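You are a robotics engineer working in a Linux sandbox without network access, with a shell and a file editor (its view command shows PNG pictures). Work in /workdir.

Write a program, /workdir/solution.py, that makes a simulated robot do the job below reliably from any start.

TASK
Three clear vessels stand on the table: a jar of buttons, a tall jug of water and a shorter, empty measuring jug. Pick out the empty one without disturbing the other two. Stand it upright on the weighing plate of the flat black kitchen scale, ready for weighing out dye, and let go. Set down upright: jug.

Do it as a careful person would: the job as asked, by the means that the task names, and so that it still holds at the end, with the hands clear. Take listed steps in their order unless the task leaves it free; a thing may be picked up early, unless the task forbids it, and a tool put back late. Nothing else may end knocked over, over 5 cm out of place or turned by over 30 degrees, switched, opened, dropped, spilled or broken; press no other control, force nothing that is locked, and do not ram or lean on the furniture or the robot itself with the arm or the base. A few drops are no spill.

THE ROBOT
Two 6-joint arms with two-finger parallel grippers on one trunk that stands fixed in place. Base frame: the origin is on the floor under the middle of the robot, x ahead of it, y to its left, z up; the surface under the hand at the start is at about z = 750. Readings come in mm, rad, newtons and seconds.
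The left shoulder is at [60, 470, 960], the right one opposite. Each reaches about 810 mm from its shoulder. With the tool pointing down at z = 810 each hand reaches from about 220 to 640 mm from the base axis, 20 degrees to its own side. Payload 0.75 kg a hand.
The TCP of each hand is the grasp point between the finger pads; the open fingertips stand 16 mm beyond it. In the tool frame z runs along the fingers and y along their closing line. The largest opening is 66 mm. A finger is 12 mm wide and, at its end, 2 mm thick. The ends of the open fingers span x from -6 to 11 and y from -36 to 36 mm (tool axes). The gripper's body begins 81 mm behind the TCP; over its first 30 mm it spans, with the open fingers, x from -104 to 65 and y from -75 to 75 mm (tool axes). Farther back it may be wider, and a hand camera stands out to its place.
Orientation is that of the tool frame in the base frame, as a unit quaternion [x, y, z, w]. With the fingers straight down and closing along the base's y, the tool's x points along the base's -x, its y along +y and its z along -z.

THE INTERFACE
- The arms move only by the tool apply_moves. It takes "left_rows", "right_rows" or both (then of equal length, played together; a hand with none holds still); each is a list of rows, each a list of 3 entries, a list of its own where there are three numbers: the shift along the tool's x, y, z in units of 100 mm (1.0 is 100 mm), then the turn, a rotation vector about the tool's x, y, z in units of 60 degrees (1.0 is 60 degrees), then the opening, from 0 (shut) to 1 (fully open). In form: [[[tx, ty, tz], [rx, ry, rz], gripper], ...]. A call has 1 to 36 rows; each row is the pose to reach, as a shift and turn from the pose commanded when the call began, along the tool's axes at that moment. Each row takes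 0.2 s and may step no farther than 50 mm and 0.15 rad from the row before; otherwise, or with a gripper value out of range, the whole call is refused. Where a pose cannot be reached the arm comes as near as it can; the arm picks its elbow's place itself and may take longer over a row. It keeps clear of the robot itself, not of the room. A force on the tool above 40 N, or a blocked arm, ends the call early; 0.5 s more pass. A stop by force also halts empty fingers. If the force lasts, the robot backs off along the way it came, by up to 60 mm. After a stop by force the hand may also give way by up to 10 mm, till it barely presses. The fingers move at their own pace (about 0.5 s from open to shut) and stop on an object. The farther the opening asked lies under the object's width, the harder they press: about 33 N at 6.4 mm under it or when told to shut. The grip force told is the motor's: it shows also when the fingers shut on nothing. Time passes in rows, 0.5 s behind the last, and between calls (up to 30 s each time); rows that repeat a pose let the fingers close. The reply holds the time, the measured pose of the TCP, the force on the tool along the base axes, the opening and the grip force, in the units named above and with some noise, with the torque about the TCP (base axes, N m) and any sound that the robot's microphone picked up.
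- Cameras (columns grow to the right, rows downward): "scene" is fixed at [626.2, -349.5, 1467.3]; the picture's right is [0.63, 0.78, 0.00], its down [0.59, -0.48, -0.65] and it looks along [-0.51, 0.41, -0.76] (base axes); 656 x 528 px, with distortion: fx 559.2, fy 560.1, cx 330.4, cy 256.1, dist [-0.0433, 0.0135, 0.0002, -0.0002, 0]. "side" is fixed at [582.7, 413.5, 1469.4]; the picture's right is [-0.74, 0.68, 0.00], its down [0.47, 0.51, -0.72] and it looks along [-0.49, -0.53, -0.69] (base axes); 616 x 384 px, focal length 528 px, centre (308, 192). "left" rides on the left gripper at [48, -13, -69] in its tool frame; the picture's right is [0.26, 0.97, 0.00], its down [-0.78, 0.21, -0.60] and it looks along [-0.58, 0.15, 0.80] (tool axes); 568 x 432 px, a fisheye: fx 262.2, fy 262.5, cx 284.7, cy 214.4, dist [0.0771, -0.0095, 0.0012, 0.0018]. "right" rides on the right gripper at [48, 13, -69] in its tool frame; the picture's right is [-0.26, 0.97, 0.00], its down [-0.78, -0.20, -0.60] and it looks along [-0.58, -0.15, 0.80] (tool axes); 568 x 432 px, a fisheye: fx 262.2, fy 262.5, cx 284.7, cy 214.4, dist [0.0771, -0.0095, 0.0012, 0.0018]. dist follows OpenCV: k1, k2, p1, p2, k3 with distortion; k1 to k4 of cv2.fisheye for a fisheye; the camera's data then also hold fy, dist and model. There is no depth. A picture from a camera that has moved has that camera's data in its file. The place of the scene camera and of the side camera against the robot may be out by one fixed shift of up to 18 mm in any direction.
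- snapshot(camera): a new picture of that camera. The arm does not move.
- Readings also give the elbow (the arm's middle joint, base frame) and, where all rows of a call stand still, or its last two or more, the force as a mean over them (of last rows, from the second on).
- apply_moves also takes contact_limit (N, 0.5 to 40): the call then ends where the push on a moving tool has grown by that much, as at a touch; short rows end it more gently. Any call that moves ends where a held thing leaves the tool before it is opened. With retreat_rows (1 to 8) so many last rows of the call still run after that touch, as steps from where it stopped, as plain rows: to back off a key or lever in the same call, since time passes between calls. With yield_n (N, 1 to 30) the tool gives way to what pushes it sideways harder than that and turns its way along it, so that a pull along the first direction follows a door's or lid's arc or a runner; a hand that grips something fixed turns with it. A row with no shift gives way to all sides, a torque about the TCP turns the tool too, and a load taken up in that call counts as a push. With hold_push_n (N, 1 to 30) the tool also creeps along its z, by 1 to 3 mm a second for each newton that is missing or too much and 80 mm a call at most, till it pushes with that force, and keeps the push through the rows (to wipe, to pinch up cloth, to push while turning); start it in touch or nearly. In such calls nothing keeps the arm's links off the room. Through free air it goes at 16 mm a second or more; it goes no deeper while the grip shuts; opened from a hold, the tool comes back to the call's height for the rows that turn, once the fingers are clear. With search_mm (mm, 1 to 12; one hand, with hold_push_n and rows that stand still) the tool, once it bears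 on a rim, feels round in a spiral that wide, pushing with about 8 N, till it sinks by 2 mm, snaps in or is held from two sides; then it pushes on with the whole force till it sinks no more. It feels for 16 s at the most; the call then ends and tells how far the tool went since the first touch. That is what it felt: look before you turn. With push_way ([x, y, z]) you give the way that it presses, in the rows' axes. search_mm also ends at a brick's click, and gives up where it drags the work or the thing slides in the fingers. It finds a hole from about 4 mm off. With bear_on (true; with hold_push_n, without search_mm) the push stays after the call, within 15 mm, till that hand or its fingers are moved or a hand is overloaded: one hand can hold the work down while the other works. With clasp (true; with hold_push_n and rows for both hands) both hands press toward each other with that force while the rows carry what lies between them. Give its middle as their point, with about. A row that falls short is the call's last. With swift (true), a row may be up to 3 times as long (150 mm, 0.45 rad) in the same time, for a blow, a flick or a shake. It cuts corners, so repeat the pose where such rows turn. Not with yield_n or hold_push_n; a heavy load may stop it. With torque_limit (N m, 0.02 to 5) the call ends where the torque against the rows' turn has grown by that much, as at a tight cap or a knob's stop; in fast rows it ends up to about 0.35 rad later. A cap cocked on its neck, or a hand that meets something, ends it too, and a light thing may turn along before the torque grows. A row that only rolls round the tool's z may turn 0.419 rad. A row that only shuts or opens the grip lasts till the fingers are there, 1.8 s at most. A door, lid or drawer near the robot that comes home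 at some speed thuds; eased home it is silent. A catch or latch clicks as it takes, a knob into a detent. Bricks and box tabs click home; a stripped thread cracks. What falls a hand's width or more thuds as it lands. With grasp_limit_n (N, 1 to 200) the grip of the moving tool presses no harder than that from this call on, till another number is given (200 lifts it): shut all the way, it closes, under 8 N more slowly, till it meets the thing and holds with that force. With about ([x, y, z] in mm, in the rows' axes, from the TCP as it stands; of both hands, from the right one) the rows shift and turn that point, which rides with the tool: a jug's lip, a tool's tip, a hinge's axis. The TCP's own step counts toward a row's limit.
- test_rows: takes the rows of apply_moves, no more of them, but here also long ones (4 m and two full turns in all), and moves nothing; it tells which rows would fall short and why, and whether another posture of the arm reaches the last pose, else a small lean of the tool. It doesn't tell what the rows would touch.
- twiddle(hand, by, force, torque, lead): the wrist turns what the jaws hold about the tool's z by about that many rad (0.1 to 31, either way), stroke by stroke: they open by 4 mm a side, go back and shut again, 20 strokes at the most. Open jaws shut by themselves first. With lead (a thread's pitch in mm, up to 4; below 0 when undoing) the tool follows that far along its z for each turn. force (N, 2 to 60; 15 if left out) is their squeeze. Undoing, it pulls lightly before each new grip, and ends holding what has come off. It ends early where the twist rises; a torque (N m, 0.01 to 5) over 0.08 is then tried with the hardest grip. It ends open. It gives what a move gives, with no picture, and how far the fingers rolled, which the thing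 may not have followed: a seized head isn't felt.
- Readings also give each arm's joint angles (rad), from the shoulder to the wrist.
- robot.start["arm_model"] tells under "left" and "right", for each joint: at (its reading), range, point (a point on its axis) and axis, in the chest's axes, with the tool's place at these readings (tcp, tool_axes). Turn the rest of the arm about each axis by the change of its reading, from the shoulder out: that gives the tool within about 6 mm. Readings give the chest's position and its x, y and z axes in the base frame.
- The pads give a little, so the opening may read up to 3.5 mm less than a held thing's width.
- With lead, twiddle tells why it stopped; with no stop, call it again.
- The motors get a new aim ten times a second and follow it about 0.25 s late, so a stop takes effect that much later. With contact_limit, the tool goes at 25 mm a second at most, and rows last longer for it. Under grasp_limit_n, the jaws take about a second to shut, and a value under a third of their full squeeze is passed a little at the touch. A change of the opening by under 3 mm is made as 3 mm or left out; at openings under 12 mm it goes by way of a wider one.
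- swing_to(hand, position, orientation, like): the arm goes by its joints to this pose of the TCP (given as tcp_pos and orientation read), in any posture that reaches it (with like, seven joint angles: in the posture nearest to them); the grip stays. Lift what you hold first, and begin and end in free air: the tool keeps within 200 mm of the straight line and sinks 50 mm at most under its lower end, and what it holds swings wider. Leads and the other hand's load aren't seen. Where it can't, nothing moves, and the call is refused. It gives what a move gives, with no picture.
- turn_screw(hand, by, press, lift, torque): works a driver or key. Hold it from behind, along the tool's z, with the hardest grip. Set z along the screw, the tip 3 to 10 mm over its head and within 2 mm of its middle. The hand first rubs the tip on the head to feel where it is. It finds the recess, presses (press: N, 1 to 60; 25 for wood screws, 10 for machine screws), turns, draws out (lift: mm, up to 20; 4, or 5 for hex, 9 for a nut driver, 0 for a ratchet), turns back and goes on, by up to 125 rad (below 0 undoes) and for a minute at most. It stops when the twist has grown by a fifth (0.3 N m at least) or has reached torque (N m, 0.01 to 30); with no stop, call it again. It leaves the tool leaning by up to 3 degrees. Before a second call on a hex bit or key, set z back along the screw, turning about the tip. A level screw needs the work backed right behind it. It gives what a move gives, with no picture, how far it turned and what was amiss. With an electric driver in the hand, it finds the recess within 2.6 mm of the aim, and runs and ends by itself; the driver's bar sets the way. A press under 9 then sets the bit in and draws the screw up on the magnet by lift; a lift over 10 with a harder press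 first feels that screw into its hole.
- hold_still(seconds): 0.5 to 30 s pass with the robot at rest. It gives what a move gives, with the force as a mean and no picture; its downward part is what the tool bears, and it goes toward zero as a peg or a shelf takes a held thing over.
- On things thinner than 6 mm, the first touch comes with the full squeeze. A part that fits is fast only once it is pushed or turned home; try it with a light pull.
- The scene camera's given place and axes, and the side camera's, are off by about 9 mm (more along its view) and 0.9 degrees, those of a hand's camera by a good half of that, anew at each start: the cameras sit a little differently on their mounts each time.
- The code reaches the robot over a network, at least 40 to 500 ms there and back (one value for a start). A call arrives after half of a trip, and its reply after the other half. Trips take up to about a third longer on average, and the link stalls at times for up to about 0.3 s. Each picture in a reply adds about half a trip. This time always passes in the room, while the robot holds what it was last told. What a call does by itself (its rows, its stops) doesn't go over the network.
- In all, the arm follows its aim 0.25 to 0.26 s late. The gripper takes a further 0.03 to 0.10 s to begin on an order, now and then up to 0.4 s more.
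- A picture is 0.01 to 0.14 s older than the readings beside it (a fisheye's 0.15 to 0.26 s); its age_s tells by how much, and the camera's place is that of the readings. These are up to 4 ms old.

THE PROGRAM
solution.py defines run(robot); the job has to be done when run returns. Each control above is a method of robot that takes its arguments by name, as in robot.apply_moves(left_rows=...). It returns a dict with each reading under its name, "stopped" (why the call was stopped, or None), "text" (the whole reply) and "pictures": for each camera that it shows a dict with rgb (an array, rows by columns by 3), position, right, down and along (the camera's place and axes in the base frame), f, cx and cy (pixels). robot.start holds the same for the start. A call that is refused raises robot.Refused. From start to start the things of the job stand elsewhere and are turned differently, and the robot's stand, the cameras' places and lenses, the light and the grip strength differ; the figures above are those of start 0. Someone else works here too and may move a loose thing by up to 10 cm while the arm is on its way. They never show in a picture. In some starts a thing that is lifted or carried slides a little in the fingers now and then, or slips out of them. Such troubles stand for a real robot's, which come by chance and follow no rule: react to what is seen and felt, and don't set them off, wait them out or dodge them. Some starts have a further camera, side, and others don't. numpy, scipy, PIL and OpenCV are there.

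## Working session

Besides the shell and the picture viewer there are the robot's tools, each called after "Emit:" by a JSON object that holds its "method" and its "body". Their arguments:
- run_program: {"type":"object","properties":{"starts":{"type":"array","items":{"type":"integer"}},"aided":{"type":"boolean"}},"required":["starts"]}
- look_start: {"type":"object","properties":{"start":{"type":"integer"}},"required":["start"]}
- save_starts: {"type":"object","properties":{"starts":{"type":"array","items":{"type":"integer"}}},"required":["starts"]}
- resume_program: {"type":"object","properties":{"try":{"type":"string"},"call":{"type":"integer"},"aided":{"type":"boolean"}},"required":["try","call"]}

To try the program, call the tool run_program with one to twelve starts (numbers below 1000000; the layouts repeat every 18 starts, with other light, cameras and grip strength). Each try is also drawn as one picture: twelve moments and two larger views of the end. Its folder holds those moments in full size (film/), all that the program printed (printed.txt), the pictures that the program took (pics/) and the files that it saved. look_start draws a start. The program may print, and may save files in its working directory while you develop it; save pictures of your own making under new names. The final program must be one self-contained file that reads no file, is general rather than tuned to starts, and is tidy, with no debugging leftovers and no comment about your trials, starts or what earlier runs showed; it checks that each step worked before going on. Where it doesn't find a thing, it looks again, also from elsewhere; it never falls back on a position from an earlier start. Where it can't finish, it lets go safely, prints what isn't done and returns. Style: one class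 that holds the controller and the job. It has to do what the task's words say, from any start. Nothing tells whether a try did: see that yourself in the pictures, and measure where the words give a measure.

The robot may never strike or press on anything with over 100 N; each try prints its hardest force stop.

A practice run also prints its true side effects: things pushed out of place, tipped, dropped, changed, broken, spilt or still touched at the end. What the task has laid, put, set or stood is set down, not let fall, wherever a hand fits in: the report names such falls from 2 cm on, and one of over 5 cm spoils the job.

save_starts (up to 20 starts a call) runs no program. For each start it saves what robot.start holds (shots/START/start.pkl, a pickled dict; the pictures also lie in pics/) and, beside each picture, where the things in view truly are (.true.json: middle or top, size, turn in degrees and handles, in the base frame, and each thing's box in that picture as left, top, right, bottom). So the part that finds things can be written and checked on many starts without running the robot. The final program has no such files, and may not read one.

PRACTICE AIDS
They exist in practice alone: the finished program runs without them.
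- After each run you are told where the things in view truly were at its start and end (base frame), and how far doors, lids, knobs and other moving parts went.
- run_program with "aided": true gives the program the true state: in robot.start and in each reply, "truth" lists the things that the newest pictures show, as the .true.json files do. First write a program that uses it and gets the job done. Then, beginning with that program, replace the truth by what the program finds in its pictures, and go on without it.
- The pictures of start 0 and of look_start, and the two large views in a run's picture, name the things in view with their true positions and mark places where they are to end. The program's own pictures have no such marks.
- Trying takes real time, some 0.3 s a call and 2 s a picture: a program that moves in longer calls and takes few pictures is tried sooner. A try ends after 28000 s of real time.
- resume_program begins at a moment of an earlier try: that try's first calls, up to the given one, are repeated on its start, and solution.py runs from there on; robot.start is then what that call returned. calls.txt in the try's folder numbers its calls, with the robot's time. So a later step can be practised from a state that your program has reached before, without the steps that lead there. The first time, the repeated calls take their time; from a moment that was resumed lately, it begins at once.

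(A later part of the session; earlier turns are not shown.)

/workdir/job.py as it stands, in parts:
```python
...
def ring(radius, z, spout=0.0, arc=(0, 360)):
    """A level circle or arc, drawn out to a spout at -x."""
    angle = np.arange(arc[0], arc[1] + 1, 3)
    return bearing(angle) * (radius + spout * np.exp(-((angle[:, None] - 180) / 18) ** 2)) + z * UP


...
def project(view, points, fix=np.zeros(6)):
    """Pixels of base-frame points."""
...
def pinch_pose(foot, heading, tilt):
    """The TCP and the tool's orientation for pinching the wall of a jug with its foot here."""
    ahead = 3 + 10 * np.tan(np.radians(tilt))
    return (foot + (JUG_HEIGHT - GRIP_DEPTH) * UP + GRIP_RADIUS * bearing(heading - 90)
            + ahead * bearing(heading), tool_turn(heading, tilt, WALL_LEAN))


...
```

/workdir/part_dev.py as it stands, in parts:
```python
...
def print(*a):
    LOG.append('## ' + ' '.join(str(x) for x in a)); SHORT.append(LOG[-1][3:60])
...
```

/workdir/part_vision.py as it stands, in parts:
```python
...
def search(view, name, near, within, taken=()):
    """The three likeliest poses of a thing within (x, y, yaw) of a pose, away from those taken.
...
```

Emit:
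{"method": "run_program", "body": {"starts": [13,14,15,16], "aided": true}}

```text
start 13: the program ran to its end; ended at 132 s after 70 calls; force stops 0; side effects: none; picture: runs/006_start13/film.png
truly, at the start (base frame, mm): dye jug middle [274.0, 245.0, 822.0], turned -20.0 degrees; kitchen scale pan top [338.0, -140.0, 768.0], turned -90.0 degrees; lid middle [340.0, 40.0, 917.0], turned -90.0 degrees; button jar middle [340.0, 40.0, 832.0], turned -90.0 degrees; water jug middle [364.0, 420.0, 855.0], turned 0.0 degrees; row counter count key middle [459.0, 214.0, 771.0], slid to -0.0 (shut 0.0, open 2.0); kitchen scale middle [320.0, -140.0, 759.0], turned -90.0 degrees; row counter reset key middle [459.0, 180.0, 771.0], slid to -0.0 (shut 0.0, open 2.0); button middle [328.0, 19.0, 757.0], turned -160.0 degrees; kitchen scale tare button middle [234.0, -195.0, 769.0], slid to -0.0 (shut 0.0, open 2.0); button middle [316.0, 40.0, 757.0], turned 150.0 degrees; button middle [352.0, 19.0, 757.0], turned -110.0 degrees; row counter middle [470.0, 200.0, 759.0], turned -90.0 degrees; button middle [340.0, 40.0, 757.0], turned 0.0 degrees; button middle [328.0, 61.0, 757.0], turned 100.0 degrees; button middle [365.0, 40.0, 757.0], turned -60.0 degrees
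truly, at the end (base frame, mm): dye jug middle [335.0, -167.0, 840.0], turned -85.0 degrees; kitchen scale pan top [338.0, -140.0, 768.0], turned -90.0 degrees; lid middle [340.0, 40.0, 917.0], turned -90.0 degrees; warp beam middle [533.0, -238.0, 764.0], turned to -0.0 degrees (shut 0.0, open -14.0); kitchen scale tare button middle [234.0, -195.0, 769.0], slid to -0.0 (shut 0.0, open 2.0); kitchen scale middle [320.0, -140.0, 759.0], turned -90.0 degrees; grooved heddle bar middle [633.0, -263.0, 781.0], turned 166.0 degrees; button jar middle [340.0, 40.0, 832.0], turned -90.0 degrees; water jug middle [364.0, 420.0, 855.0], turned 0.0 degrees; warp thread middle [676.0, -306.0, 773.0]; warp thread middle [677.0, -300.0, 773.0]; warp thread middle [678.0, -296.0, 773.0]; warp thread middle [679.0, -312.0, 773.0]; warp thread middle [680.0, -290.0, 773.0]; warp thread middle [681.0, -285.0, 773.0]; warp thread middle [682.0, -319.0, 773.0]
truly, parts that move: row counter count key slides from 0 (shut) to 2 (open) mm: -0 at the start, -0 to -0 on the way, -0 at the end; row counter reset key slides from 0 (shut) to 2 (open) mm: -0 at the start, -0 to -0 on the way, -0 at the end; kitchen scale tare button slides from 0 (shut) to 2 (open) mm: -0 at the start, -0 to -0 on the way, -0 at the end; warp beam wing nut turns from 0 (shut) to 180 (open) degrees: 0 at the start, 0 to 0 on the way, 0 at the end; warp beam turns from 0 (shut) to -14 (open) degrees: -0 at the start, -0 to -0 on the way, -0 at the end
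Setback: the jug is not seen where it stood. / Done: the empty jug stands on the weighing plate.

start 14: the program ran to its end; ended at 97 s after 51 calls; force stops 0; side effects: none; picture: runs/006_start14/film.png
truly, at the start (base frame, mm): dye jug middle [345.0, 279.0, 822.0], turned -60.0 degrees; kitchen scale pan top [388.0, -90.0, 768.0], turned -90.0 degrees; lid middle [390.0, 90.0, 917.0], turned -90.0 degrees; kitchen scale middle [370.0, -90.0, 759.0], turned -90.0 degrees; kitchen scale tare button middle [284.0, -145.0, 769.0], slid to -0.0 (shut 0.0, open 2.0); button jar middle [390.0, 90.0, 832.0], turned -90.0 degrees; button middle [378.0, 69.0, 757.0], turned -160.0 degrees; button middle [402.0, 69.0, 757.0], turned -110.0 degrees; water jug middle [414.0, 470.0, 855.0], turned 0.0 degrees; button middle [366.0, 90.0, 757.0], turned 150.0 degrees; button middle [390.0, 90.0, 757.0], turned 0.0 degrees; button middle [414.0, 90.0, 757.0], turned -60.0 degrees; button middle [378.0, 111.0, 757.0], turned 100.0 degrees; button middle [402.0, 111.0, 757.0], turned 50.0 degrees; row counter count key middle [509.0, 264.0, 771.0], slid to -0.0 (shut 0.0, open 2.0); row counter reset key middle [509.0, 230.0, 771.0], slid to -0.0 (shut 0.0, open 2.0)
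truly, at the end (base frame, mm): dye jug middle [397.0, -105.0, 840.0], turned -81.0 degrees; kitchen scale pan top [388.0, -90.0, 768.0], turned -90.0 degrees; lid middle [390.0, 90.0, 917.0], turned -90.0 degrees; warp beam middle [583.0, -188.0, 764.0], turned to -0.0 degrees (shut 0.0, open -14.0); kitchen scale middle [370.0, -90.0, 759.0], turned -90.0 degrees; kitchen scale tare button middle [284.0, -145.0, 769.0], slid to -0.0 (shut 0.0, open 2.0); grooved heddle bar middle [683.0, -212.0, 781.0], turned 166.0 degrees; button jar middle [390.0, 90.0, 832.0], turned -90.0 degrees; warp thread middle [726.0, -256.0, 773.0]; warp thread middle [727.0, -250.0, 773.0]; warp thread middle [728.0, -246.0, 773.0]; warp thread middle [730.0, -240.0, 773.0]; warp thread middle [729.0, -262.0, 773.0]; warp thread middle [731.0, -235.0, 773.0]; warp thread middle [733.0, -230.0, 773.0]; warp thread middle [732.0, -269.0, 773.0]
truly, parts that move: kitchen scale tare button slides from 0 (shut) to 2 (open) mm: -0 at the start, -0 to -0 on the way, -0 at the end; row counter count key slides from 0 (shut) to 2 (open) mm: -0 at the start, -0 to -0 on the way, -0 at the end; row counter reset key slides from 0 (shut) to 2 (open) mm: -0 at the start, -0 to -0 on the way, -0 at the end; warp beam turns from 0 (shut) to -14 (open) degrees: -0 at the start, -0 to -0 on the way, -0 at the end; warp beam wing nut turns from 0 (shut) to 180 (open) degrees: 0 at the start, 0 to 0 on the way, 0 at the end
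Done: the empty jug stands on the weighing plate.

start 15: the program ran to its end; ended at 125 s after 59 calls; force stops 0; side effects: none; picture: runs/006_start15/film.png
truly, at the start (base frame, mm): dye jug middle [374.0, 198.0, 822.0], turned -177.0 degrees; kitchen scale pan top [388.0, -140.0, 768.0], turned -90.0 degrees; lid middle [390.0, 40.0, 917.0], turned -90.0 degrees; button jar middle [390.0, 40.0, 832.0], turned -90.0 degrees; row counter reset key middle [509.0, 180.0, 771.0], slid to -0.0 (shut 0.0, open 2.0); button middle [378.0, 61.0, 757.0], turned 100.0 degrees; button middle [402.0, 61.0, 757.0], turned 50.0 degrees; row counter count key middle [509.0, 214.0, 771.0], slid to -0.0 (shut 0.0, open 2.0); button middle [390.0, 40.0, 757.0], turned 0.0 degrees; button middle [366.0, 40.0, 757.0], turned 150.0 degrees; button middle [414.0, 40.0, 757.0], turned -60.0 degrees; row counter middle [520.0, 200.0, 759.0], turned -90.0 degrees; button middle [378.0, 19.0, 757.0], turned -160.0 degrees; button middle [402.0, 19.0, 757.0], turned -110.0 degrees; kitchen scale middle [370.0, -140.0, 759.0], turned -90.0 degrees; kitchen scale tare button middle [284.0, -195.0, 769.0], slid to -0.0 (shut 0.0, open 2.0)
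truly, at the end (base frame, mm): dye jug middle [381.0, -133.0, 840.0], turned 113.0 degrees; kitchen scale pan top [388.0, -140.0, 768.0], turned -90.0 degrees; lid middle [390.0, 40.0, 917.0], turned -90.0 degrees; warp beam middle [583.0, -238.0, 764.0], turned to -0.0 degrees (shut 0.0, open -14.0); kitchen scale middle [370.0, -140.0, 759.0], turned -90.0 degrees; kitchen scale tare button middle [284.0, -195.0, 769.0], slid to -0.0 (shut 0.0, open 2.0); grooved heddle bar middle [683.0, -262.0, 781.0], turned 166.0 degrees; button jar middle [390.0, 40.0, 832.0], turned -90.0 degrees; water jug middle [414.0, 420.0, 855.0], turned 0.0 degrees; warp thread middle [726.0, -306.0, 773.0]; warp thread middle [727.0, -300.0, 773.0]; warp thread middle [728.0, -296.0, 773.0]; warp thread middle [729.0, -312.0, 773.0]; warp thread middle [730.0, -290.0, 773.0]; warp thread middle [731.0, -285.0, 773.0]; warp thread middle [732.0, -319.0, 773.0]
truly, parts that move: row counter reset key slides from 0 (shut) to 2 (open) mm: -0 at the start, -0 to -0 on the way, -0 at the end; row counter count key slides from 0 (shut) to 2 (open) mm: -0 at the start, -0 to -0 on the way, -0 at the end; kitchen scale tare button slides from 0 (shut) to 2 (open) mm: -0 at the start, -0 to -0 on the way, -0 at the end; warp beam turns from 0 (shut) to -14 (open) degrees: -0 at the start, -0 to -0 on the way, -0 at the end; warp beam wing nut turns from 0 (shut) to 180 (open) degrees: 0 at the start, 0 to 0 on the way, 0 at the end
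Done: the empty jug stands on the weighing plate.

start 16: the program ran to its end; ended at 113 s after 59 calls; force stops 0; side effects: none; picture: runs/006_start16/film.png
truly, at the start (base frame, mm): dye jug middle [251.0, 241.0, 822.0], turned -91.0 degrees; kitchen scale pan top [388.0, -140.0, 768.0], turned -90.0 degrees; lid middle [390.0, 40.0, 917.0], turned -90.0 degrees; button jar middle [390.0, 40.0, 832.0], turned -90.0 degrees; button middle [378.0, 19.0, 757.0], turned -160.0 degrees; kitchen scale middle [370.0, -140.0, 759.0], turned -90.0 degrees; button middle [402.0, 19.0, 757.0], turned -110.0 degrees; button middle [366.0, 40.0, 757.0], turned 150.0 degrees; button middle [390.0, 40.0, 757.0], turned 0.0 degrees; button middle [414.0, 40.0, 757.0], turned -60.0 degrees; button middle [378.0, 61.0, 757.0], turned 100.0 degrees; button middle [402.0, 61.0, 757.0], turned 50.0 degrees; kitchen scale tare button middle [284.0, -195.0, 769.0], slid to -0.0 (shut 0.0, open 2.0); water jug middle [414.0, 420.0, 855.0], turned 0.0 degrees; row counter reset key middle [509.0, 180.0, 771.0], slid to -0.0 (shut 0.0, open 2.0); warp beam wing nut middle [626.0, -69.0, 764.0], turned to 0.0 degrees (shut 0.0, open 180.0)
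truly, at the end (base frame, mm): dye jug middle [386.0, -163.0, 840.0], turned -93.0 degrees; kitchen scale pan top [388.0, -140.0, 768.0], turned -90.0 degrees; lid middle [390.0, 40.0, 917.0], turned -90.0 degrees; warp beam middle [583.0, -238.0, 764.0], turned to -0.0 degrees (shut 0.0, open -14.0); kitchen scale middle [370.0, -140.0, 759.0], turned -90.0 degrees; kitchen scale tare button middle [284.0, -195.0, 769.0], slid to -0.0 (shut 0.0, open 2.0); grooved heddle bar middle [683.0, -262.0, 781.0], turned 166.0 degrees; water jug middle [414.0, 420.0, 855.0], turned 0.0 degrees; button jar middle [390.0, 40.0, 832.0], turned -90.0 degrees; warp thread middle [726.0, -306.0, 773.0]; warp thread middle [727.0, -300.0, 773.0]; warp thread middle [728.0, -296.0, 773.0]; warp thread middle [729.0, -312.0, 773.0]; warp thread middle [730.0, -290.0, 773.0]; warp thread middle [731.0, -285.0, 773.0]; warp thread middle [732.0, -319.0, 773.0]
truly, parts that move: kitchen scale tare button slides from 0 (shut) to 2 (open) mm: -0 at the start, -0 to -0 on the way, -0 at the end; row counter reset key slides from 0 (shut) to 2 (open) mm: -0 at the start, -0 to -0 on the way, -0 at the end; warp beam wing nut turns from 0 (shut) to 180 (open) degrees: 0 at the start, 0 to 0 on the way, 0 at the end; warp beam turns from 0 (shut) to -14 (open) degrees: -0 at the start, -0 to -0 on the way, -0 at the end; row counter count key slides from 0 (shut) to 2 (open) mm: -0 at the start, -0 to -0 on the way, -0 at the end
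Done: the empty jug stands on the weighing plate.
```

```bash
cd /workdir && cat > lg.sh <<'E'
#!/bin/sh
# compact log view: lg.sh run pattern
grep -v "^   pic" runs/$1/log.txt | grep -E "${2:-.}" | sed -E 's/ q\[[^]]*\]//; s/ +/ /g; s/\[ /[/g; s/\.([] ])/\1/g' | cut -c1-${3:-190}
E
chmod +x lg.sh; ./lg.sh 006_start13 | sed -n '3,200p' | grep -v "carry.reach\|view_from"
```

```text
 find [1.3s] scale v2 0.65 [339 -158 -0] | v3 0.61 [307 -144 -1] | v4 0.59 [315 -154 0] | v1 0.44 [317 -155 -2]
 find [6.7s] jug v1 0.80 [253 251 -21] | v4 0.62 [243 247 -21] | v3 0.53 [242 272 -40] | v0 0.53 [243 265 -20]
 find [3.1s] jug on black 
 find [1.4s] jar v0 0.93 [326 45 0] | v1 0.93 [335 39 1] | v4 0.92 [351 43 -4] | v2 0.74 [361 63 -4] | v3 0.66 [338 41 -0]
 find [5.8s] pitcher v3 0.72 [335 426 -6] | v4 0.67 [336 444 -4] | v0 0.67 [342 425 -3] | v1 0.55 [347 427 1]
 fit_together [0.2s] scale [318.3 -133.5 749.1 0.1 -0 -0.2] jug [259.4 261.1 749.6 0.1 -0.1 -20.1] jar [341.1 51.8 751.5 -0 0 -1 ] pitcher [339.4 430.6 749.6 -0.1 0.1 -0.5]
34.2 r watch_scale.reach n22 [391 -284 1057] e[0.7 -0.3 1.1] r[0.7 0.2 -0.2] F[-9 -2 -4] w66.1 g0.0 JUG [260.4 250 750 ] y-20 t0 
 plan_carry [0.4s] tilt 35.0 h [-25 -47 -66 -66 -67 -71 -75 -80 -86 -92] gap 26 reach 558 lift 70.0 rad 150 cost 186
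37.0 l approach.reach n9 [220 213 1046] e[0.6 -0.3 -2.3] r[0.7 0.4 0.4] F[3 -11 5] w65.8 g0.0 JUG [260.4 250 750 ] y-20 t0 
39.0 l approach.reach n7 [220 213 936] e[0.9 -2 6.3] r[-1.2 -0.4 -0.1] F[-0 0 7] w65.8 g0.1 JUG [268.4 200 750 ] y-20 t0 
 find [0.5s] jug's rim 
 jug_under_hand [0.5s] None
## Setback: the jug is not seen where it stood.
41.0 l withdraw.set_grip n3 [221 211 943] e[-0.2 0.2 -0.4] r[0.1 -0.1 -0.1] F[-1 -0 5] w65.8 g0.2 JUG [268.4 200 750 ] y-20 t0 
42.2 l withdraw.rise_to.reach n3 [220 212 964] e[-0.8 1.5 -8.8] r[1.3 0.5 -0.2] F[0 -2 -10] w65.8 g0.0 JUG [268.4 200 750 ] y-20 t0 
43.8 l withdraw.reach n5 [195 222 992] e[0.3 1.2 -0.1] r[0 -0.2 0.2] F[3 -1 -8] w65.8 g0.0 JUG [268.4 200 750 ] y-20 t0 
45.0 l withdraw.rise_to.reach n3 [195 224 1020] e[0.1 -0.6 -0.8] r[0.1 -0.3 0.2] F[2 -1 -8] w65.8 g0.2 JUG [268.4 200 750 ] y-20 t0 
 find [1.1s] scale v3 0.63 [307 -144 -1] | v4 0.60 [317 -153 0] | v2 0.52 [300 -155 1] | v1 0.46 [315 -157 -2]
 find [6.3s] jug v1 0.85 [261 200 -20] | v4 0.63 [254 192 -19] | v0 0.48 [249 204 -17] | v3 0.45 [250 220 -24]
 find [2.8s] jug on black 
 find [1.5s] jar v0 0.93 [327 46 0] | v4 0.92 [351 43 -4] | v1 0.86 [336 37 -0] | v3 0.67 [336 42 -1] | v2 0.55 [326 47 0]
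 find [5.7s] pitcher v3 0.72 [336 425 -6] | v4 0.67 [342 454 0] | v0 0.63 [347 417 -6] | v1 0.56 [354 424 1]
 fit_together [0.1s] scale [304.1 -148.7 748.7 0 -0 -0.9] jug [257.5 196.7 749.6 0.1 -0.1 -19.4] jar [329 36.9 752.1 -0 0 4 ] pitcher [332.4 416.7 749.7 -0.1 0.2 -4.1]
69.7 r watch_scale.reach n2 [377 -299 1057] e[2.6 1.7 -6.3] r[-0.2 1 0.3] F[16 5 6] w66.1 g0.1 JUG [268.4 200 750 ] y-20 t0 
 plan_carry [0.4s] tilt 40.0 h [-25 -47 -66 -65 -67 -70 -75 -80 -85 -91] gap 33 reach 553 lift 85.0 rad 150 cost 206
72.7 l approach.reach n10 [216 150 1044] e[0.9 1.4 -7.4] r[1.3 0.3 0.3] F[2 -12 3] w65.8 g0.0 JUG [268.4 200 750 ] y-20 t0 
74.7 l approach.reach n7 [216 150 934] e[0.9 -1.4 9.3] r[-1.1 -0.6 -0 ] F[1 -1 6] w65.8 g0.0 JUG [268.4 200 750 ] y-20 t0 
 find [0.5s] jug's rim v0 0.63 [270 198 -21]
 jug_under_hand [0.6s] [269.7 198.1 747.9 0.1 -0.1 -19.4]
79.6 l pinch n12 [256 141 873] e[-0 0.1 -2.6] r[0.3 0 -0.3] F[-3 5 5] w65.8 g0.0 JUG [268.4 200 750 ] y-20 t0 
80.6 l pinch.reach n2 [256 141 873] e[-0.3 0.3 -3.4] r[0.3 0.3 -0.2] F[-0 1 1] w65.8 g0.1 JUG [268.4 200 750 ] y-20 t0 
82.2 l pinch.set_grip n3 [255 142 870] e[0.1 -0.2 0.1] r[-0.2 0.2 0.4] F[0 1 0] w8.0 g26.5 JUG [265.1 199 752 ] y-16 t1 
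 find [0.3s] scale v1 0.52 [308 -148 -1] | v0 0.45 [302 -158 0] | v2 0.43 [295 -145 1]
 find [1.9s] jug on black v1 0.60 [319 -143 -78] | v0 0.49 [313 -153 -66] | v2 0.36 [313 -148 -65]
 fit_together [0.1s] scale [302.2 -153.7 748.7 0 -0.1 -0.6] jug [304.7 -153.5 820 -2.8 1 -69.6]
 held_jug_and_plate [2.3s] off [-15.5 0.4 53.3] tip [-2.8 1 ]
103.4 l centre.reach n3 [277 -163 930] e[-2.1 -3 1.1] r[-0.1 -0.2 -0.2] F[-10 26 -4] w8.0 g26.9 JUG [329.5 -147.6 814 ] y-84 t2 
 find [0.3s] scale v1 0.53 [310 -140 -1] | v0 0.48 [309 -127 2] | v2 0.40 [313 -150 0]
 find [1.7s] jug on black v1 0.63 [333 -148 -79] | v0 0.50 [325 -160 -102]
 fit_together [0.1s] scale [291.6 -151.8 748.7 -0 -0 -0.5] jug [311.3 -158.6 817.7 0.8 -0.2 -85.4]
 held_jug_and_plate [2.1s] off [1.8 -6.7 50.9] tip [0.8 -0.2]
107.6 l set_down n5 [274 -166 919] e[1.6 -1.3 3.9] r[-0 -0.1 0.1] F[1 -5 4] w8.0 g27.3 JUG [331.5 -148.6 806 ] y-84 t2 
109.0 l set_down n4 [276 -167 911] e[0.1 -0.1 -0.4] r[0 0 0.1] F[2 -5 5] w8.0 g27.2 JUG [331.5 -148.6 793 ] y-84 t2 
110.6 l set_down n5 [276 -167 898] e[0.2 -0.5 0.7] r[-0.2 -0 -0.1] F[2 -5 4] w8.0 g27.2 JUG [331.5 -149.6 782 ] y-84 t2 
111.8 l set_down n3 [276 -167 893] e[0 -0.4 0.7] r[0 0 -0] F[1 -4 4] w8.0 g26.7 JUG [331.5 -149.6 777 ] y-84 t2 
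113.0 l set_down n3 [276 -168 888] e[0.2 0.2 0.4] r[0 0 -0] F[1 -4 5] w8.0 g27.4 JUG [331.5 -149.6 771 ] y-84 t2 
114.2 l set_down n3 [276 -168 882] e[0.4 -1.3 5 ] r[-0.5 0 -0 ] F[1 -1 7] w8.0 g26.8 JUG [332.5 -151.6 770 ] y-84 t2 
115.4 l set_down n3 [277 -169 881] e[0.5 -1.8 6.2] r[-0.8 -0.2 0.1] F[5 -14 12] w8.0 g26.3 JUG [333.2 -153.6 770 ] y-83 t2 
116.4 l set_down n2 [277 -171 899] e[-2.3 0.5 -11.6] r[0.4 0.2 0 ] F[0 -0 0] w8.0 g27.0 JUG [331.5 -153.6 771 ] y-84 t3 
118.0 l withdraw.set_grip n3 [275 -170 887] e[1.1 2.6 -1.7] r[0.7 -0.2 -0.4] F[-4 6 1] w66.1 g0.1 JUG [333.7 -152.6 768 ] y-85 t0 
119.2 l withdraw.rise_to.reach n3 [276 -168 907] e[-0.7 1.5 -16.7] r[1.2 0.4 -0.1] F[-2 7 -6] w66.1 g0.0 JUG [333.7 -152.6 768 ] y-85 t0 
120.4 l withdraw.rise_to.reach n3 [276 -168 907] e[0.6 1.1 -10.4] r[1.3 0.3 0.2] F[7 -17 -3] w66.1 g0.1 JUG [333.7 -152.6 768 ] y-85 t0 
122.0 l withdraw.reach n5 [274 -139 932] e[-0.9 -1.9 4.3] r[-0.3 -0.1 -0.3] F[9 -24 -0] w66.1 g0.0 JUG [333.7 -152.6 768 ] y-85 t0 
124.0 l withdraw.rise_to.reach n7 [273 -141 1020] e[-0.4 2.2 -4 ] r[0.1 0.2 -0.1] F[-1 -0 -8] w66.1 g0.1 JUG [333.7 -152.6 768 ] y-85 t0 
 find [1.1s] scale v4 0.62 [312 -148 0] | v3 0.56 [308 -147 -1] | v2 0.49 [304 -156 1]
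 find [5.9s] jug v1 0.56 [310 -150 69]
 find [5.3s] jug on black v3 0.73 [339 -153 -80] | v4 0.71 [314 -145 -85] | v1 0.58 [317 -148 -82] | v2 0.57 [330 -154 278]
 find [1.4s] jar v1 0.92 [333 37 -0] | v4 0.92 [351 44 4] | v0 0.83 [321 42 -2] | v3 0.65 [337 43 1] | v2 0.62 [319 24 -1]
 find [5.6s] pitcher v3 0.72 [335 424 -4] | v4 0.68 [336 444 -5] | v0 0.68 [343 425 -2] | v1 0.57 [358 422 -3]
 fit_together [0.2s] scale [313.9 -139 749.2 0 -0.2 -0.9] jug [329.7 -150.2 768.1 0 0.1 -82 ] jar [337.5 43.5 751.5 -0 -0 2.8] pitcher [337.8 425.5 749.4 -0 0.1 -1.6]
## Done: the empty jug stands on the weighing plate.
TRUE JUG [333.7 -152.6 768 ] y-85 t0 pan [338.0, -140.0, 768.0]
```

```bash
cd /workdir && for s in 14 15 16; do echo == $s; ./lg.sh 006_start$s "plan_carry|rim|under|pinch.set_grip|held_jug|centre|set_down|withdraw.set|##|TRUE|stopped|jug on" 150; done
```

```text
== 14
 find [3.2s] jug on black 
 plan_carry [0.3s] tilt 30.0 h [-60 -62 -61 -62 -66 -71 -76 -82 -89] gap 28 reach 555 lift 70.0 rad 150 cost 163
 find [0.5s] jug's rim v0 0.57 [330 300 -64]
 jug_under_hand [0.6s] [330.7 298.4 749.5 0.1 -0.3 -58.6]
47.6 l pinch.set_grip n3 [284 263 872] e[-1 -1.4 0.4] r[-0.2 -0.1 -0.7] F[-4 1 -0] w4.8 g24.0 JUG [331.3 295.6 752 ] y-53 t2 
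 find [1.8s] jug on black v1 0.60 [401 -86 -77] | v0 0.58 [400 -84 -81]
 held_jug_and_plate [2.2s] off [4.4 5.1 54.2] tip [-2.5 -1.6]
69.3 l set_down n5 [335 -94 929] e[0.2 -1.5 0.8] r[-0.1 -0.1 0 ] F[3 -5 5] w4.8 g23.9 JUG [392.7 -87.7 808 ] y-81 t2 
70.8 l set_down n4 [335 -95 918] e[0.2 -0.4 -0.4] r[-0.1 0 -0.2] F[3 -5 5] w4.8 g24.0 JUG [392.7 -88.7 796 ] y-81 t2 
72.2 l set_down n4 [335 -96 906] e[-0.3 0.6 0.2] r[0.1 -0 0.2] F[3 -5 5] w4.8 g24.1 JUG [392.7 -87.7 784 ] y-81 t2 
73.7 l set_down n3 [335 -95 900] e[-0.1 0.2 -0.7] r[0 0 0] F[3 -5 6] w4.8 g23.5 JUG [392.7 -87.7 777 ] y-81 t2 
75.0 l set_down n3 [335 -95 893] e[-0.3 -0.6 0.2] r[0 -0 -0.2] F[3 -5 5] w4.8 g24.2 JUG [392.7 -87.7 772 ] y-81 t2 
76.3 l set_down n3 [335 -96 887] e[0.6 -1.1 4.5] r[-0.4 -0.1 0.1] F[4 -7 8] w4.8 g24.2 JUG [393.7 -88.7 770 ] y-81 t2 
77.5 l set_down n3 [335 -97 886] e[0.4 -1 5.7] r[-0.4 -0.1 0 ] F[3 -5 11] w4.8 g23.8 JUG [393.5 -88.7 770 ] y-80 t2 
78.6 l set_down n2 [336 -98 902] e[-1.6 0.9 -10.7] r[0.4 0.2 -0.4] F[-6 11 0] w4.8 g23.6 JUG [392.7 -88.7 770 ] y-81 t2 
81.2 l withdraw.set_grip n3 [334 -97 891] e[-0.4 0.3 -0.1] r[0.1 0.1 0.1] F[1 -2 1] w66.0 g0.2 JUG [394.7 -90.7 768 ] y-81 t0 
 find [5.1s] jug on black v4 0.67 [375 -98 -81] | v3 0.67 [403 -94 -78] | v2 0.63 [402 -97 -81]
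## Done: the empty jug stands on the weighing plate.
TRUE JUG [394.7 -90.7 768 ] y-81 t0 pan [388.0, -90.0, 768.0]
== 15
 find [3.0s] jug on black 
 plan_carry [0.3s] tilt 50.0 h [-15 -37 -55 -57 -61 -66 -71 -77 -83] gap 6 reach 573 lift 85.0 rad 170 cost 735
 find [0.5s] jug's rim v0 0.57 [402 224 -205]
 jug_under_hand [0.5s] [400.5 222.3 746.3 0 -0.2 -179.2]
54.7 l pinch.set_grip n3 [399 164 868] e[0.4 0.3 -0.3] r[0 0.2 0 ] F[-3 2 2] w10.6 g29.3 JUG [390.5 197.3 753 ] y-179 t3 
 find [1.7s] jug on black v1 0.59 [397 -159 121] | v0 0.50 [378 -166 122]
 held_jug_and_plate [2.1s] off [-2.2 -11.8 54.3] tip [0 -4.9]
82.7 l centre.reach n3 [344 -154 928] e[-2.3 -3.2 8.7] r[-1 -0.3 -0.1] F[8 -15 -5] w10.3 g29.2 JUG [380.6 -143.9 818 ] y117 t2 
84.0 l centre.reach n2 [344 -154 928] e[-0 0.9 2.7] r[-0.3 -0.4 -0.1] F[10 -19 -2] w10.3 g29.5 JUG [383.6 -139.9 813 ] y117 t2 
 find [1.6s] jug on black v1 0.57 [396 -145 110] | v0 0.55 [388 -154 112]
 held_jug_and_plate [1.9s] off [2.3 0.6 46.3] tip [-0.6 1.5]
89.5 l set_down n4 [344 -153 919] e[1 -0.3 12.5] r[-0.6 -0.4 -0.1] F[-3 5 -3] w10.3 g28.8 JUG [384.6 -140.9 813 ] y117 t3 
91.3 l set_down n4 [345 -153 919] e[0.1 -0.6 9.9] r[-0.6 -0.3 0 ] F[2 -5 4] w10.3 g28.8 JUG [384.6 -141.9 811 ] y117 t3 
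93.2 l set_down n5 [345 -154 917] e[0 -0.3 1.2] r[-0.1 -0 -0.2] F[3 -4 4] w10.3 g29.3 JUG [384.6 -141.9 800 ] y117 t3 
94.9 l set_down n4 [345 -154 906] e[0.1 -0.4 0.3] r[0 0 0] F[2 -4 4] w10.3 g28.7 JUG [384.6 -142.9 788 ] y117 t3 
96.5 l set_down n3 [345 -154 901] e[0.4 -0.4 0.1] r[0 -0.1 -0.1] F[3 -3 4] w10.3 g28.9 JUG [384.4 -143 782 ] y116 t3 
98.0 l set_down n3 [346 -155 895] e[-0.1 0.6 -0.8] r[0.1 0.1 0.3] F[3 -4 4] w10.3 g29.1 JUG [383.4 -143 775 ] y116 t3 
99.5 l set_down n3 [346 -154 888] e[0.5 -0.6 1.4] r[-0.2 -0 -0.1] F[2 -2 5] w10.3 g28.8 JUG [384.4 -143 770 ] y116 t3 
101.1 l set_down n3 [346 -155 884] e[0.2 -0.9 6.2] r[-0.5 -0.2 -0.1] F[-1 2 8] w10.3 g28.7 JUG [384.4 -145 770 ] y116 t3 
102.6 l set_down n3 [346 -156 884] e[0.8 -0.9 6.3] r[-0.6 -0.2 0.3] F[4 -3 11] w10.3 g28.7 JUG [385.6 -145.9 771 ] y117 t4 
103.9 l set_down n2 [347 -157 902] e[-1.8 0.4 -13.1] r[0.6 0.4 0.1] F[-3 3 2] w10.1 g28.6 JUG [384.4 -146 771 ] y116 t5 
105.9 l withdraw.set_grip n3 [345 -156 889] e[0.1 1.1 -1.4] r[0.3 -0.2 -0.3] F[2 -4 2] w65.8 g0.1 JUG [386.7 -146.3 768 ] y113 t0 
 find [5.2s] jug on black v4 0.70 [376 -153 113] | v3 0.64 [404 -155 106] | v1 0.51 [379 -144 111] | v2 0.49 [380 -150 113]
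## Done: the empty jug stands on the weighing plate.
TRUE JUG [386.7 -146.3 768 ] y113 t0 pan [388.0, -140.0, 768.0]
== 16
 find [3.1s] jug on black 
 plan_carry [0.4s] tilt 50.0 h [-85 -63 -57 -56 -58 -61 -66 -71 -76 -83] gap 20 reach 569 lift 85.0 rad 160 cost 338
 find [0.5s] jug's rim v0 0.59 [245 256 -90]
 jug_under_hand [0.6s] [245.7 256.5 747.1 -0.1 -0.1 -91.3]
50.2 l pinch.set_grip n3 [188 237 870] e[-0.2 0.1 -0.1] r[0.1 0 0 ] F[2 -2 0] w10.4 g25.8 JUG [246.7 257.5 752 ] y-89 t2 
 find [1.7s] jug on black v1 0.66 [394 -134 -84] | v0 0.55 [384 -148 -81]
 held_jug_and_plate [2.1s] off [11.4 -0.2 56.4] tip [2.5 -1.5]
76.6 l centre.reach n3 [328 -170 935] e[-1 -1.8 -6.8] r[0.3 0.4 -0.3] F[14 -26 -5] w10.2 g25.9 JUG [381.5 -143.5 802 ] y-88 t1 
77.7 l centre.reach n2 [328 -170 935] e[-0.7 0.1 1.4] r[0 0.1 -0.2] F[13 -24 -5] w10.2 g26.2 JUG [381.5 -141.5 811 ] y-88 t1 
 find [1.6s] jug on black v1 0.63 [382 -133 -84] | v0 0.51 [375 -148 -81]
 held_jug_and_plate [2.0s] off [-1.1 -1.6 48.6] tip [0.2 -0.1]
82.2 l set_down n5 [328 -170 925] e[0.8 0.3 10.8] r[-0.8 -0.2 0.2] F[6 -15 -1] w10.2 g26.0 JUG [382.5 -141.5 809 ] y-88 t1 
83.7 l set_down n4 [328 -169 924] e[0 0.1 8.6] r[-0.7 -0.4 -0 ] F[5 -10 0] w10.2 g25.8 JUG [383.5 -142.5 806 ] y-88 t2 
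85.5 l set_down n5 [328 -169 920] e[1.3 -1.9 11.5] r[-1.1 -0.6 0 ] F[2 -3 3] w10.2 g25.9 JUG [385.5 -145.5 806 ] y-88 t3 
87.2 l set_down n5 [330 -171 920] e[0.1 -0.3 1.8] r[-0.2 0 0.1] F[2 -2 4] w10.2 g25.5 JUG [384.5 -145.5 796 ] y-88 t3 
88.7 l set_down n4 [330 -171 910] e[-0.1 -0.1 -0.6] r[0 0 0] F[2 -2 3] w10.2 g26.2 JUG [384.5 -146.5 784 ] y-88 t3 
90.0 l set_down n3 [330 -172 903] e[0.7 0.2 1.3] r[-0.1 0.1 -0 ] F[2 -2 3] w10.2 g25.9 JUG [385.5 -146.5 779 ] y-88 t3 
91.3 l set_down n3 [330 -171 898] e[-0.2 -0.3 -0.5] r[0 0 0] F[2 -2 3] w10.2 g26.0 JUG [385.5 -146.5 773 ] y-88 t3 
92.6 l set_down n3 [330 -172 892] e[0.2 -0.9 5.2] r[-0.5 -0.3 -0 ] F[-0 -1 8] w10.2 g26.1 JUG [385.5 -148.5 772 ] y-88 t4 
93.9 l set_down n3 [330 -172 891] e[0.1 -0.5 6.3] r[-0.5 -0.2 -0 ] F[0 -1 9] w10.2 g25.7 JUG [386.5 -149.5 773 ] y-88 t5 
95.0 l set_down n2 [330 -173 909] e[-0.2 0.5 -11.9] r[0.7 -0 0.1] F[-1 3 3] w10.2 g26.2 JUG [386.5 -148.5 772 ] y-88 t4 
97.5 l withdraw.set_grip n3 [330 -172 897] e[-0.1 0 -0.2] r[-0 0.4 -0 ] F[-1 1 -0] w65.9 g0.1 JUG [386.8 -148.5 768 ] y-93 t0 
 find [5.2s] jug on black v4 0.70 [373 -163 -88] | v3 0.68 [381 -149 -89] | v2 0.51 [376 -155 -85] | v1 0.49 [398 -152 -85]
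## Done: the empty jug stands on the weighing plate.
TRUE JUG [386.8 -148.5 768 ] y-93 t0 pan [388.0, -140.0, 768.0]
```

```bash
cd /workdir && ./lg.sh 006_start15 "fit_tog|approach|pinch" 200 | head -7; cat > clr.py <<'E'
import re,glob,sys,numpy as np
np.set_printoptions(suppress=True,precision=0,linewidth=200)
for f in sorted(glob.glob(f'runs/{sys.argv[1]}/log.txt')):
    L=open(f).read().split('\n'); m=re.search(r'pan \[([^,]*), ([^,]*),',L[-2])
    if not m: continue
    J=np.array([float(m[1])+2,float(m[2])+180]); out=[]
    for l in L:
        if 'plan_carry' in l: out.append(re.sub(r'h \[.*\]','',l.split('s] ')[1]))
        if 'carry.reach' in l:
            j=np.array(re.search(r'JUG \[([^]]*)\]',l)[1].split(),float); out.append(f'{np.hypot(*(j[:2]-J)):.0f}/{j[2]-750:.0f}')
    print(f.split('/')[1],' '.join(out))
E
python clr.py '00[56]*' | grep -v 005_start15
```

```text
 fit_together [0.2s] scale [369.2 -143.6 749 0.1 0 -0 ] jug [389.6 200.8 750.1 0 -0.2 -179.2] jar [393.3 43.4 751.3 -0 0 3.4] pitcher [390.5 423.7 749.5 -0.1 0.2 -5.3]
43.1 l approach.reach n10 [355 148 1039] e[2.5 1.5 4.2] r[-0.1 -0.2 0.7] F[1 -2 7] w66.0 g0.1 JUG [388.5 198.8 750 ] y-177 t0 
45.5 l approach.reach n7 [355 148 929] e[1.1 -1.4 0.6] r[-0.2 -0.1 0.4] F[-0 -2 6] w66.0 g0.0 JUG [388.5 198.8 750 ] y-177 t0 
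51.5 l pinch n11 [400 163 871] e[-2.1 -2 -1.1] r[0 -0.1 -0.7] F[-1 1 3] w66.0 g0.0 JUG [388.5 198.8 750 ] y-177 t0 
52.8 l pinch.reach n2 [400 163 871] e[-1 1.2 -3 ] r[0.2 0.3 -0.1] F[-3 0 2] w66.0 g0.1 JUG [388.5 198.8 750 ] y-177 t0 
54.7 l pinch.set_grip n3 [399 164 868] e[0.4 0.3 -0.3] r[0 0.2 0 ] F[-3 2 2] w10.6 g29.3 JUG [390.5 197.3 753 ] y-179 t3 
 fit_together [0.1s] scale [356.5 -148.7 749.1 0 -0 -0 ] jug [372.3 -160.5 821.5 0 -4.9 120.4]
005_start0 tilt 35.0  gap 15 reach 563 lift 70.0 rad 160 cost 427 149/51 141/70 161/73 162/76 168/67 168/67 166/69 168/67 166/68 190/55
005_start3 tilt 50.0  gap 19 reach 576 lift 85.0 rad 150 cost 482 tilt 50.0  gap 20 reach 580 lift 85.0 rad 150 cost 545 183/75 181/90 135/92 137/91 140/105 141/92 147/91 147/93 154/92 155/90 191/64
006_start13 tilt 35.0  gap 26 reach 558 lift 70.0 rad 150 cost 186 tilt 40.0  gap 33 reach 553 lift 85.0 rad 150 cost 206 180/81 148/93 145/102 138/92 137/93 134/90 136/92 138/92 144/86 182/71
006_start14 tilt 30.0  gap 28 reach 555 lift 70.0 rad 150 cost 163 219/62 153/83 155/76 156/73 153/73 149/72 147/74 148/73 177/69
006_start15 tilt 50.0  gap 6 reach 573 lift 85.0 rad 170 cost 735 163/83 159/99 148/106 159/101 163/94 163/95 169/96 169/96 175/91 191/53 194/71
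006_start16 tilt 50.0  gap 20 reach 569 lift 85.0 rad 160 cost 338 265/81 157/96 154/87 159/83 164/84 159/82 162/84 161/84 156/66 157/70 184/69
```

```bash
cd /workdir && cat > t19.py <<'E'
from dev import *
import job as V
np.set_printoptions(suppress=True,precision=0,linewidth=200)
pic=dict(f=262.2,fy=262.5,cx=284.7,cy=214.4,dist=[0.0771,-0.0095,0.0012,0.0018],model='fisheye')
M=np.array([[.26,.97,0],[-.78,.21,-.6],[-.58,.15,.8]]).T
def rim(pos,turn):
    v=V.SimpleNamespace(picture=pic,axes=turn.as_matrix()@M,position=pos+turn.apply([48,-13,-69]))
    px=V.project(v,V.ring(58.7,895)); return np.r_[px.min(0),px.max(0)]
for up,ax,back in [(25,45,0),(60,45,0),(60,45,30),(60,45,50),(90,0,70),(95,0,90),(110,0,100)]:
    print(up,ax,back,end=': ')
    for tilt in (15,30,40,50):
        p,R=V.pinch_pose(np.array([0,0,750.]),0,tilt); q=p+up*V.UP-R.apply(ax*V.UP)-[back,0,0]
        print(f'z{q[2]:.0f}',rim(q,R),end=' ')
    print()
E
python t19.py
```

```text
25 45 0: z943 [282.  52. 496. 228.] z939 [284.  60. 516. 209.] z934 [286.  73. 530. 197.] z929 [288.  95. 545. 188.] 
60 45 0: z978 [282.  29. 466. 191.] z974 [288.  14. 490. 167.] z969 [292.   7. 510. 152.] z964 [297.   5. 534. 138.] 
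60 45 30: z978 [271.  80. 439. 214.] z974 [277.  66. 455. 185.] z969 [282.  58. 469. 167.] z964 [286.  53. 485. 149.] 
60 45 50: z978 [265. 110. 423. 227.] z974 [272.  94. 436. 195.] z969 [276.  85. 446. 175.] z964 [281.  77. 459. 155.] 
90 0 70: z965 [258. 133. 419. 244.] z965 [267. 101. 438. 202.] z965 [274.  79. 454. 175.] z965 [282.  57. 475. 149.] 
95 0 90: z970 [254. 154. 402. 250.] z970 [263. 119. 418. 206.] z970 [270.  95. 432. 178.] z970 [278.  71. 450. 150.] 
110 0 100: z985 [253. 151. 391. 242.] z985 [263. 112. 407. 197.] z985 [271.  86. 421. 167.] z985 [279.  58. 439. 138.] 
```

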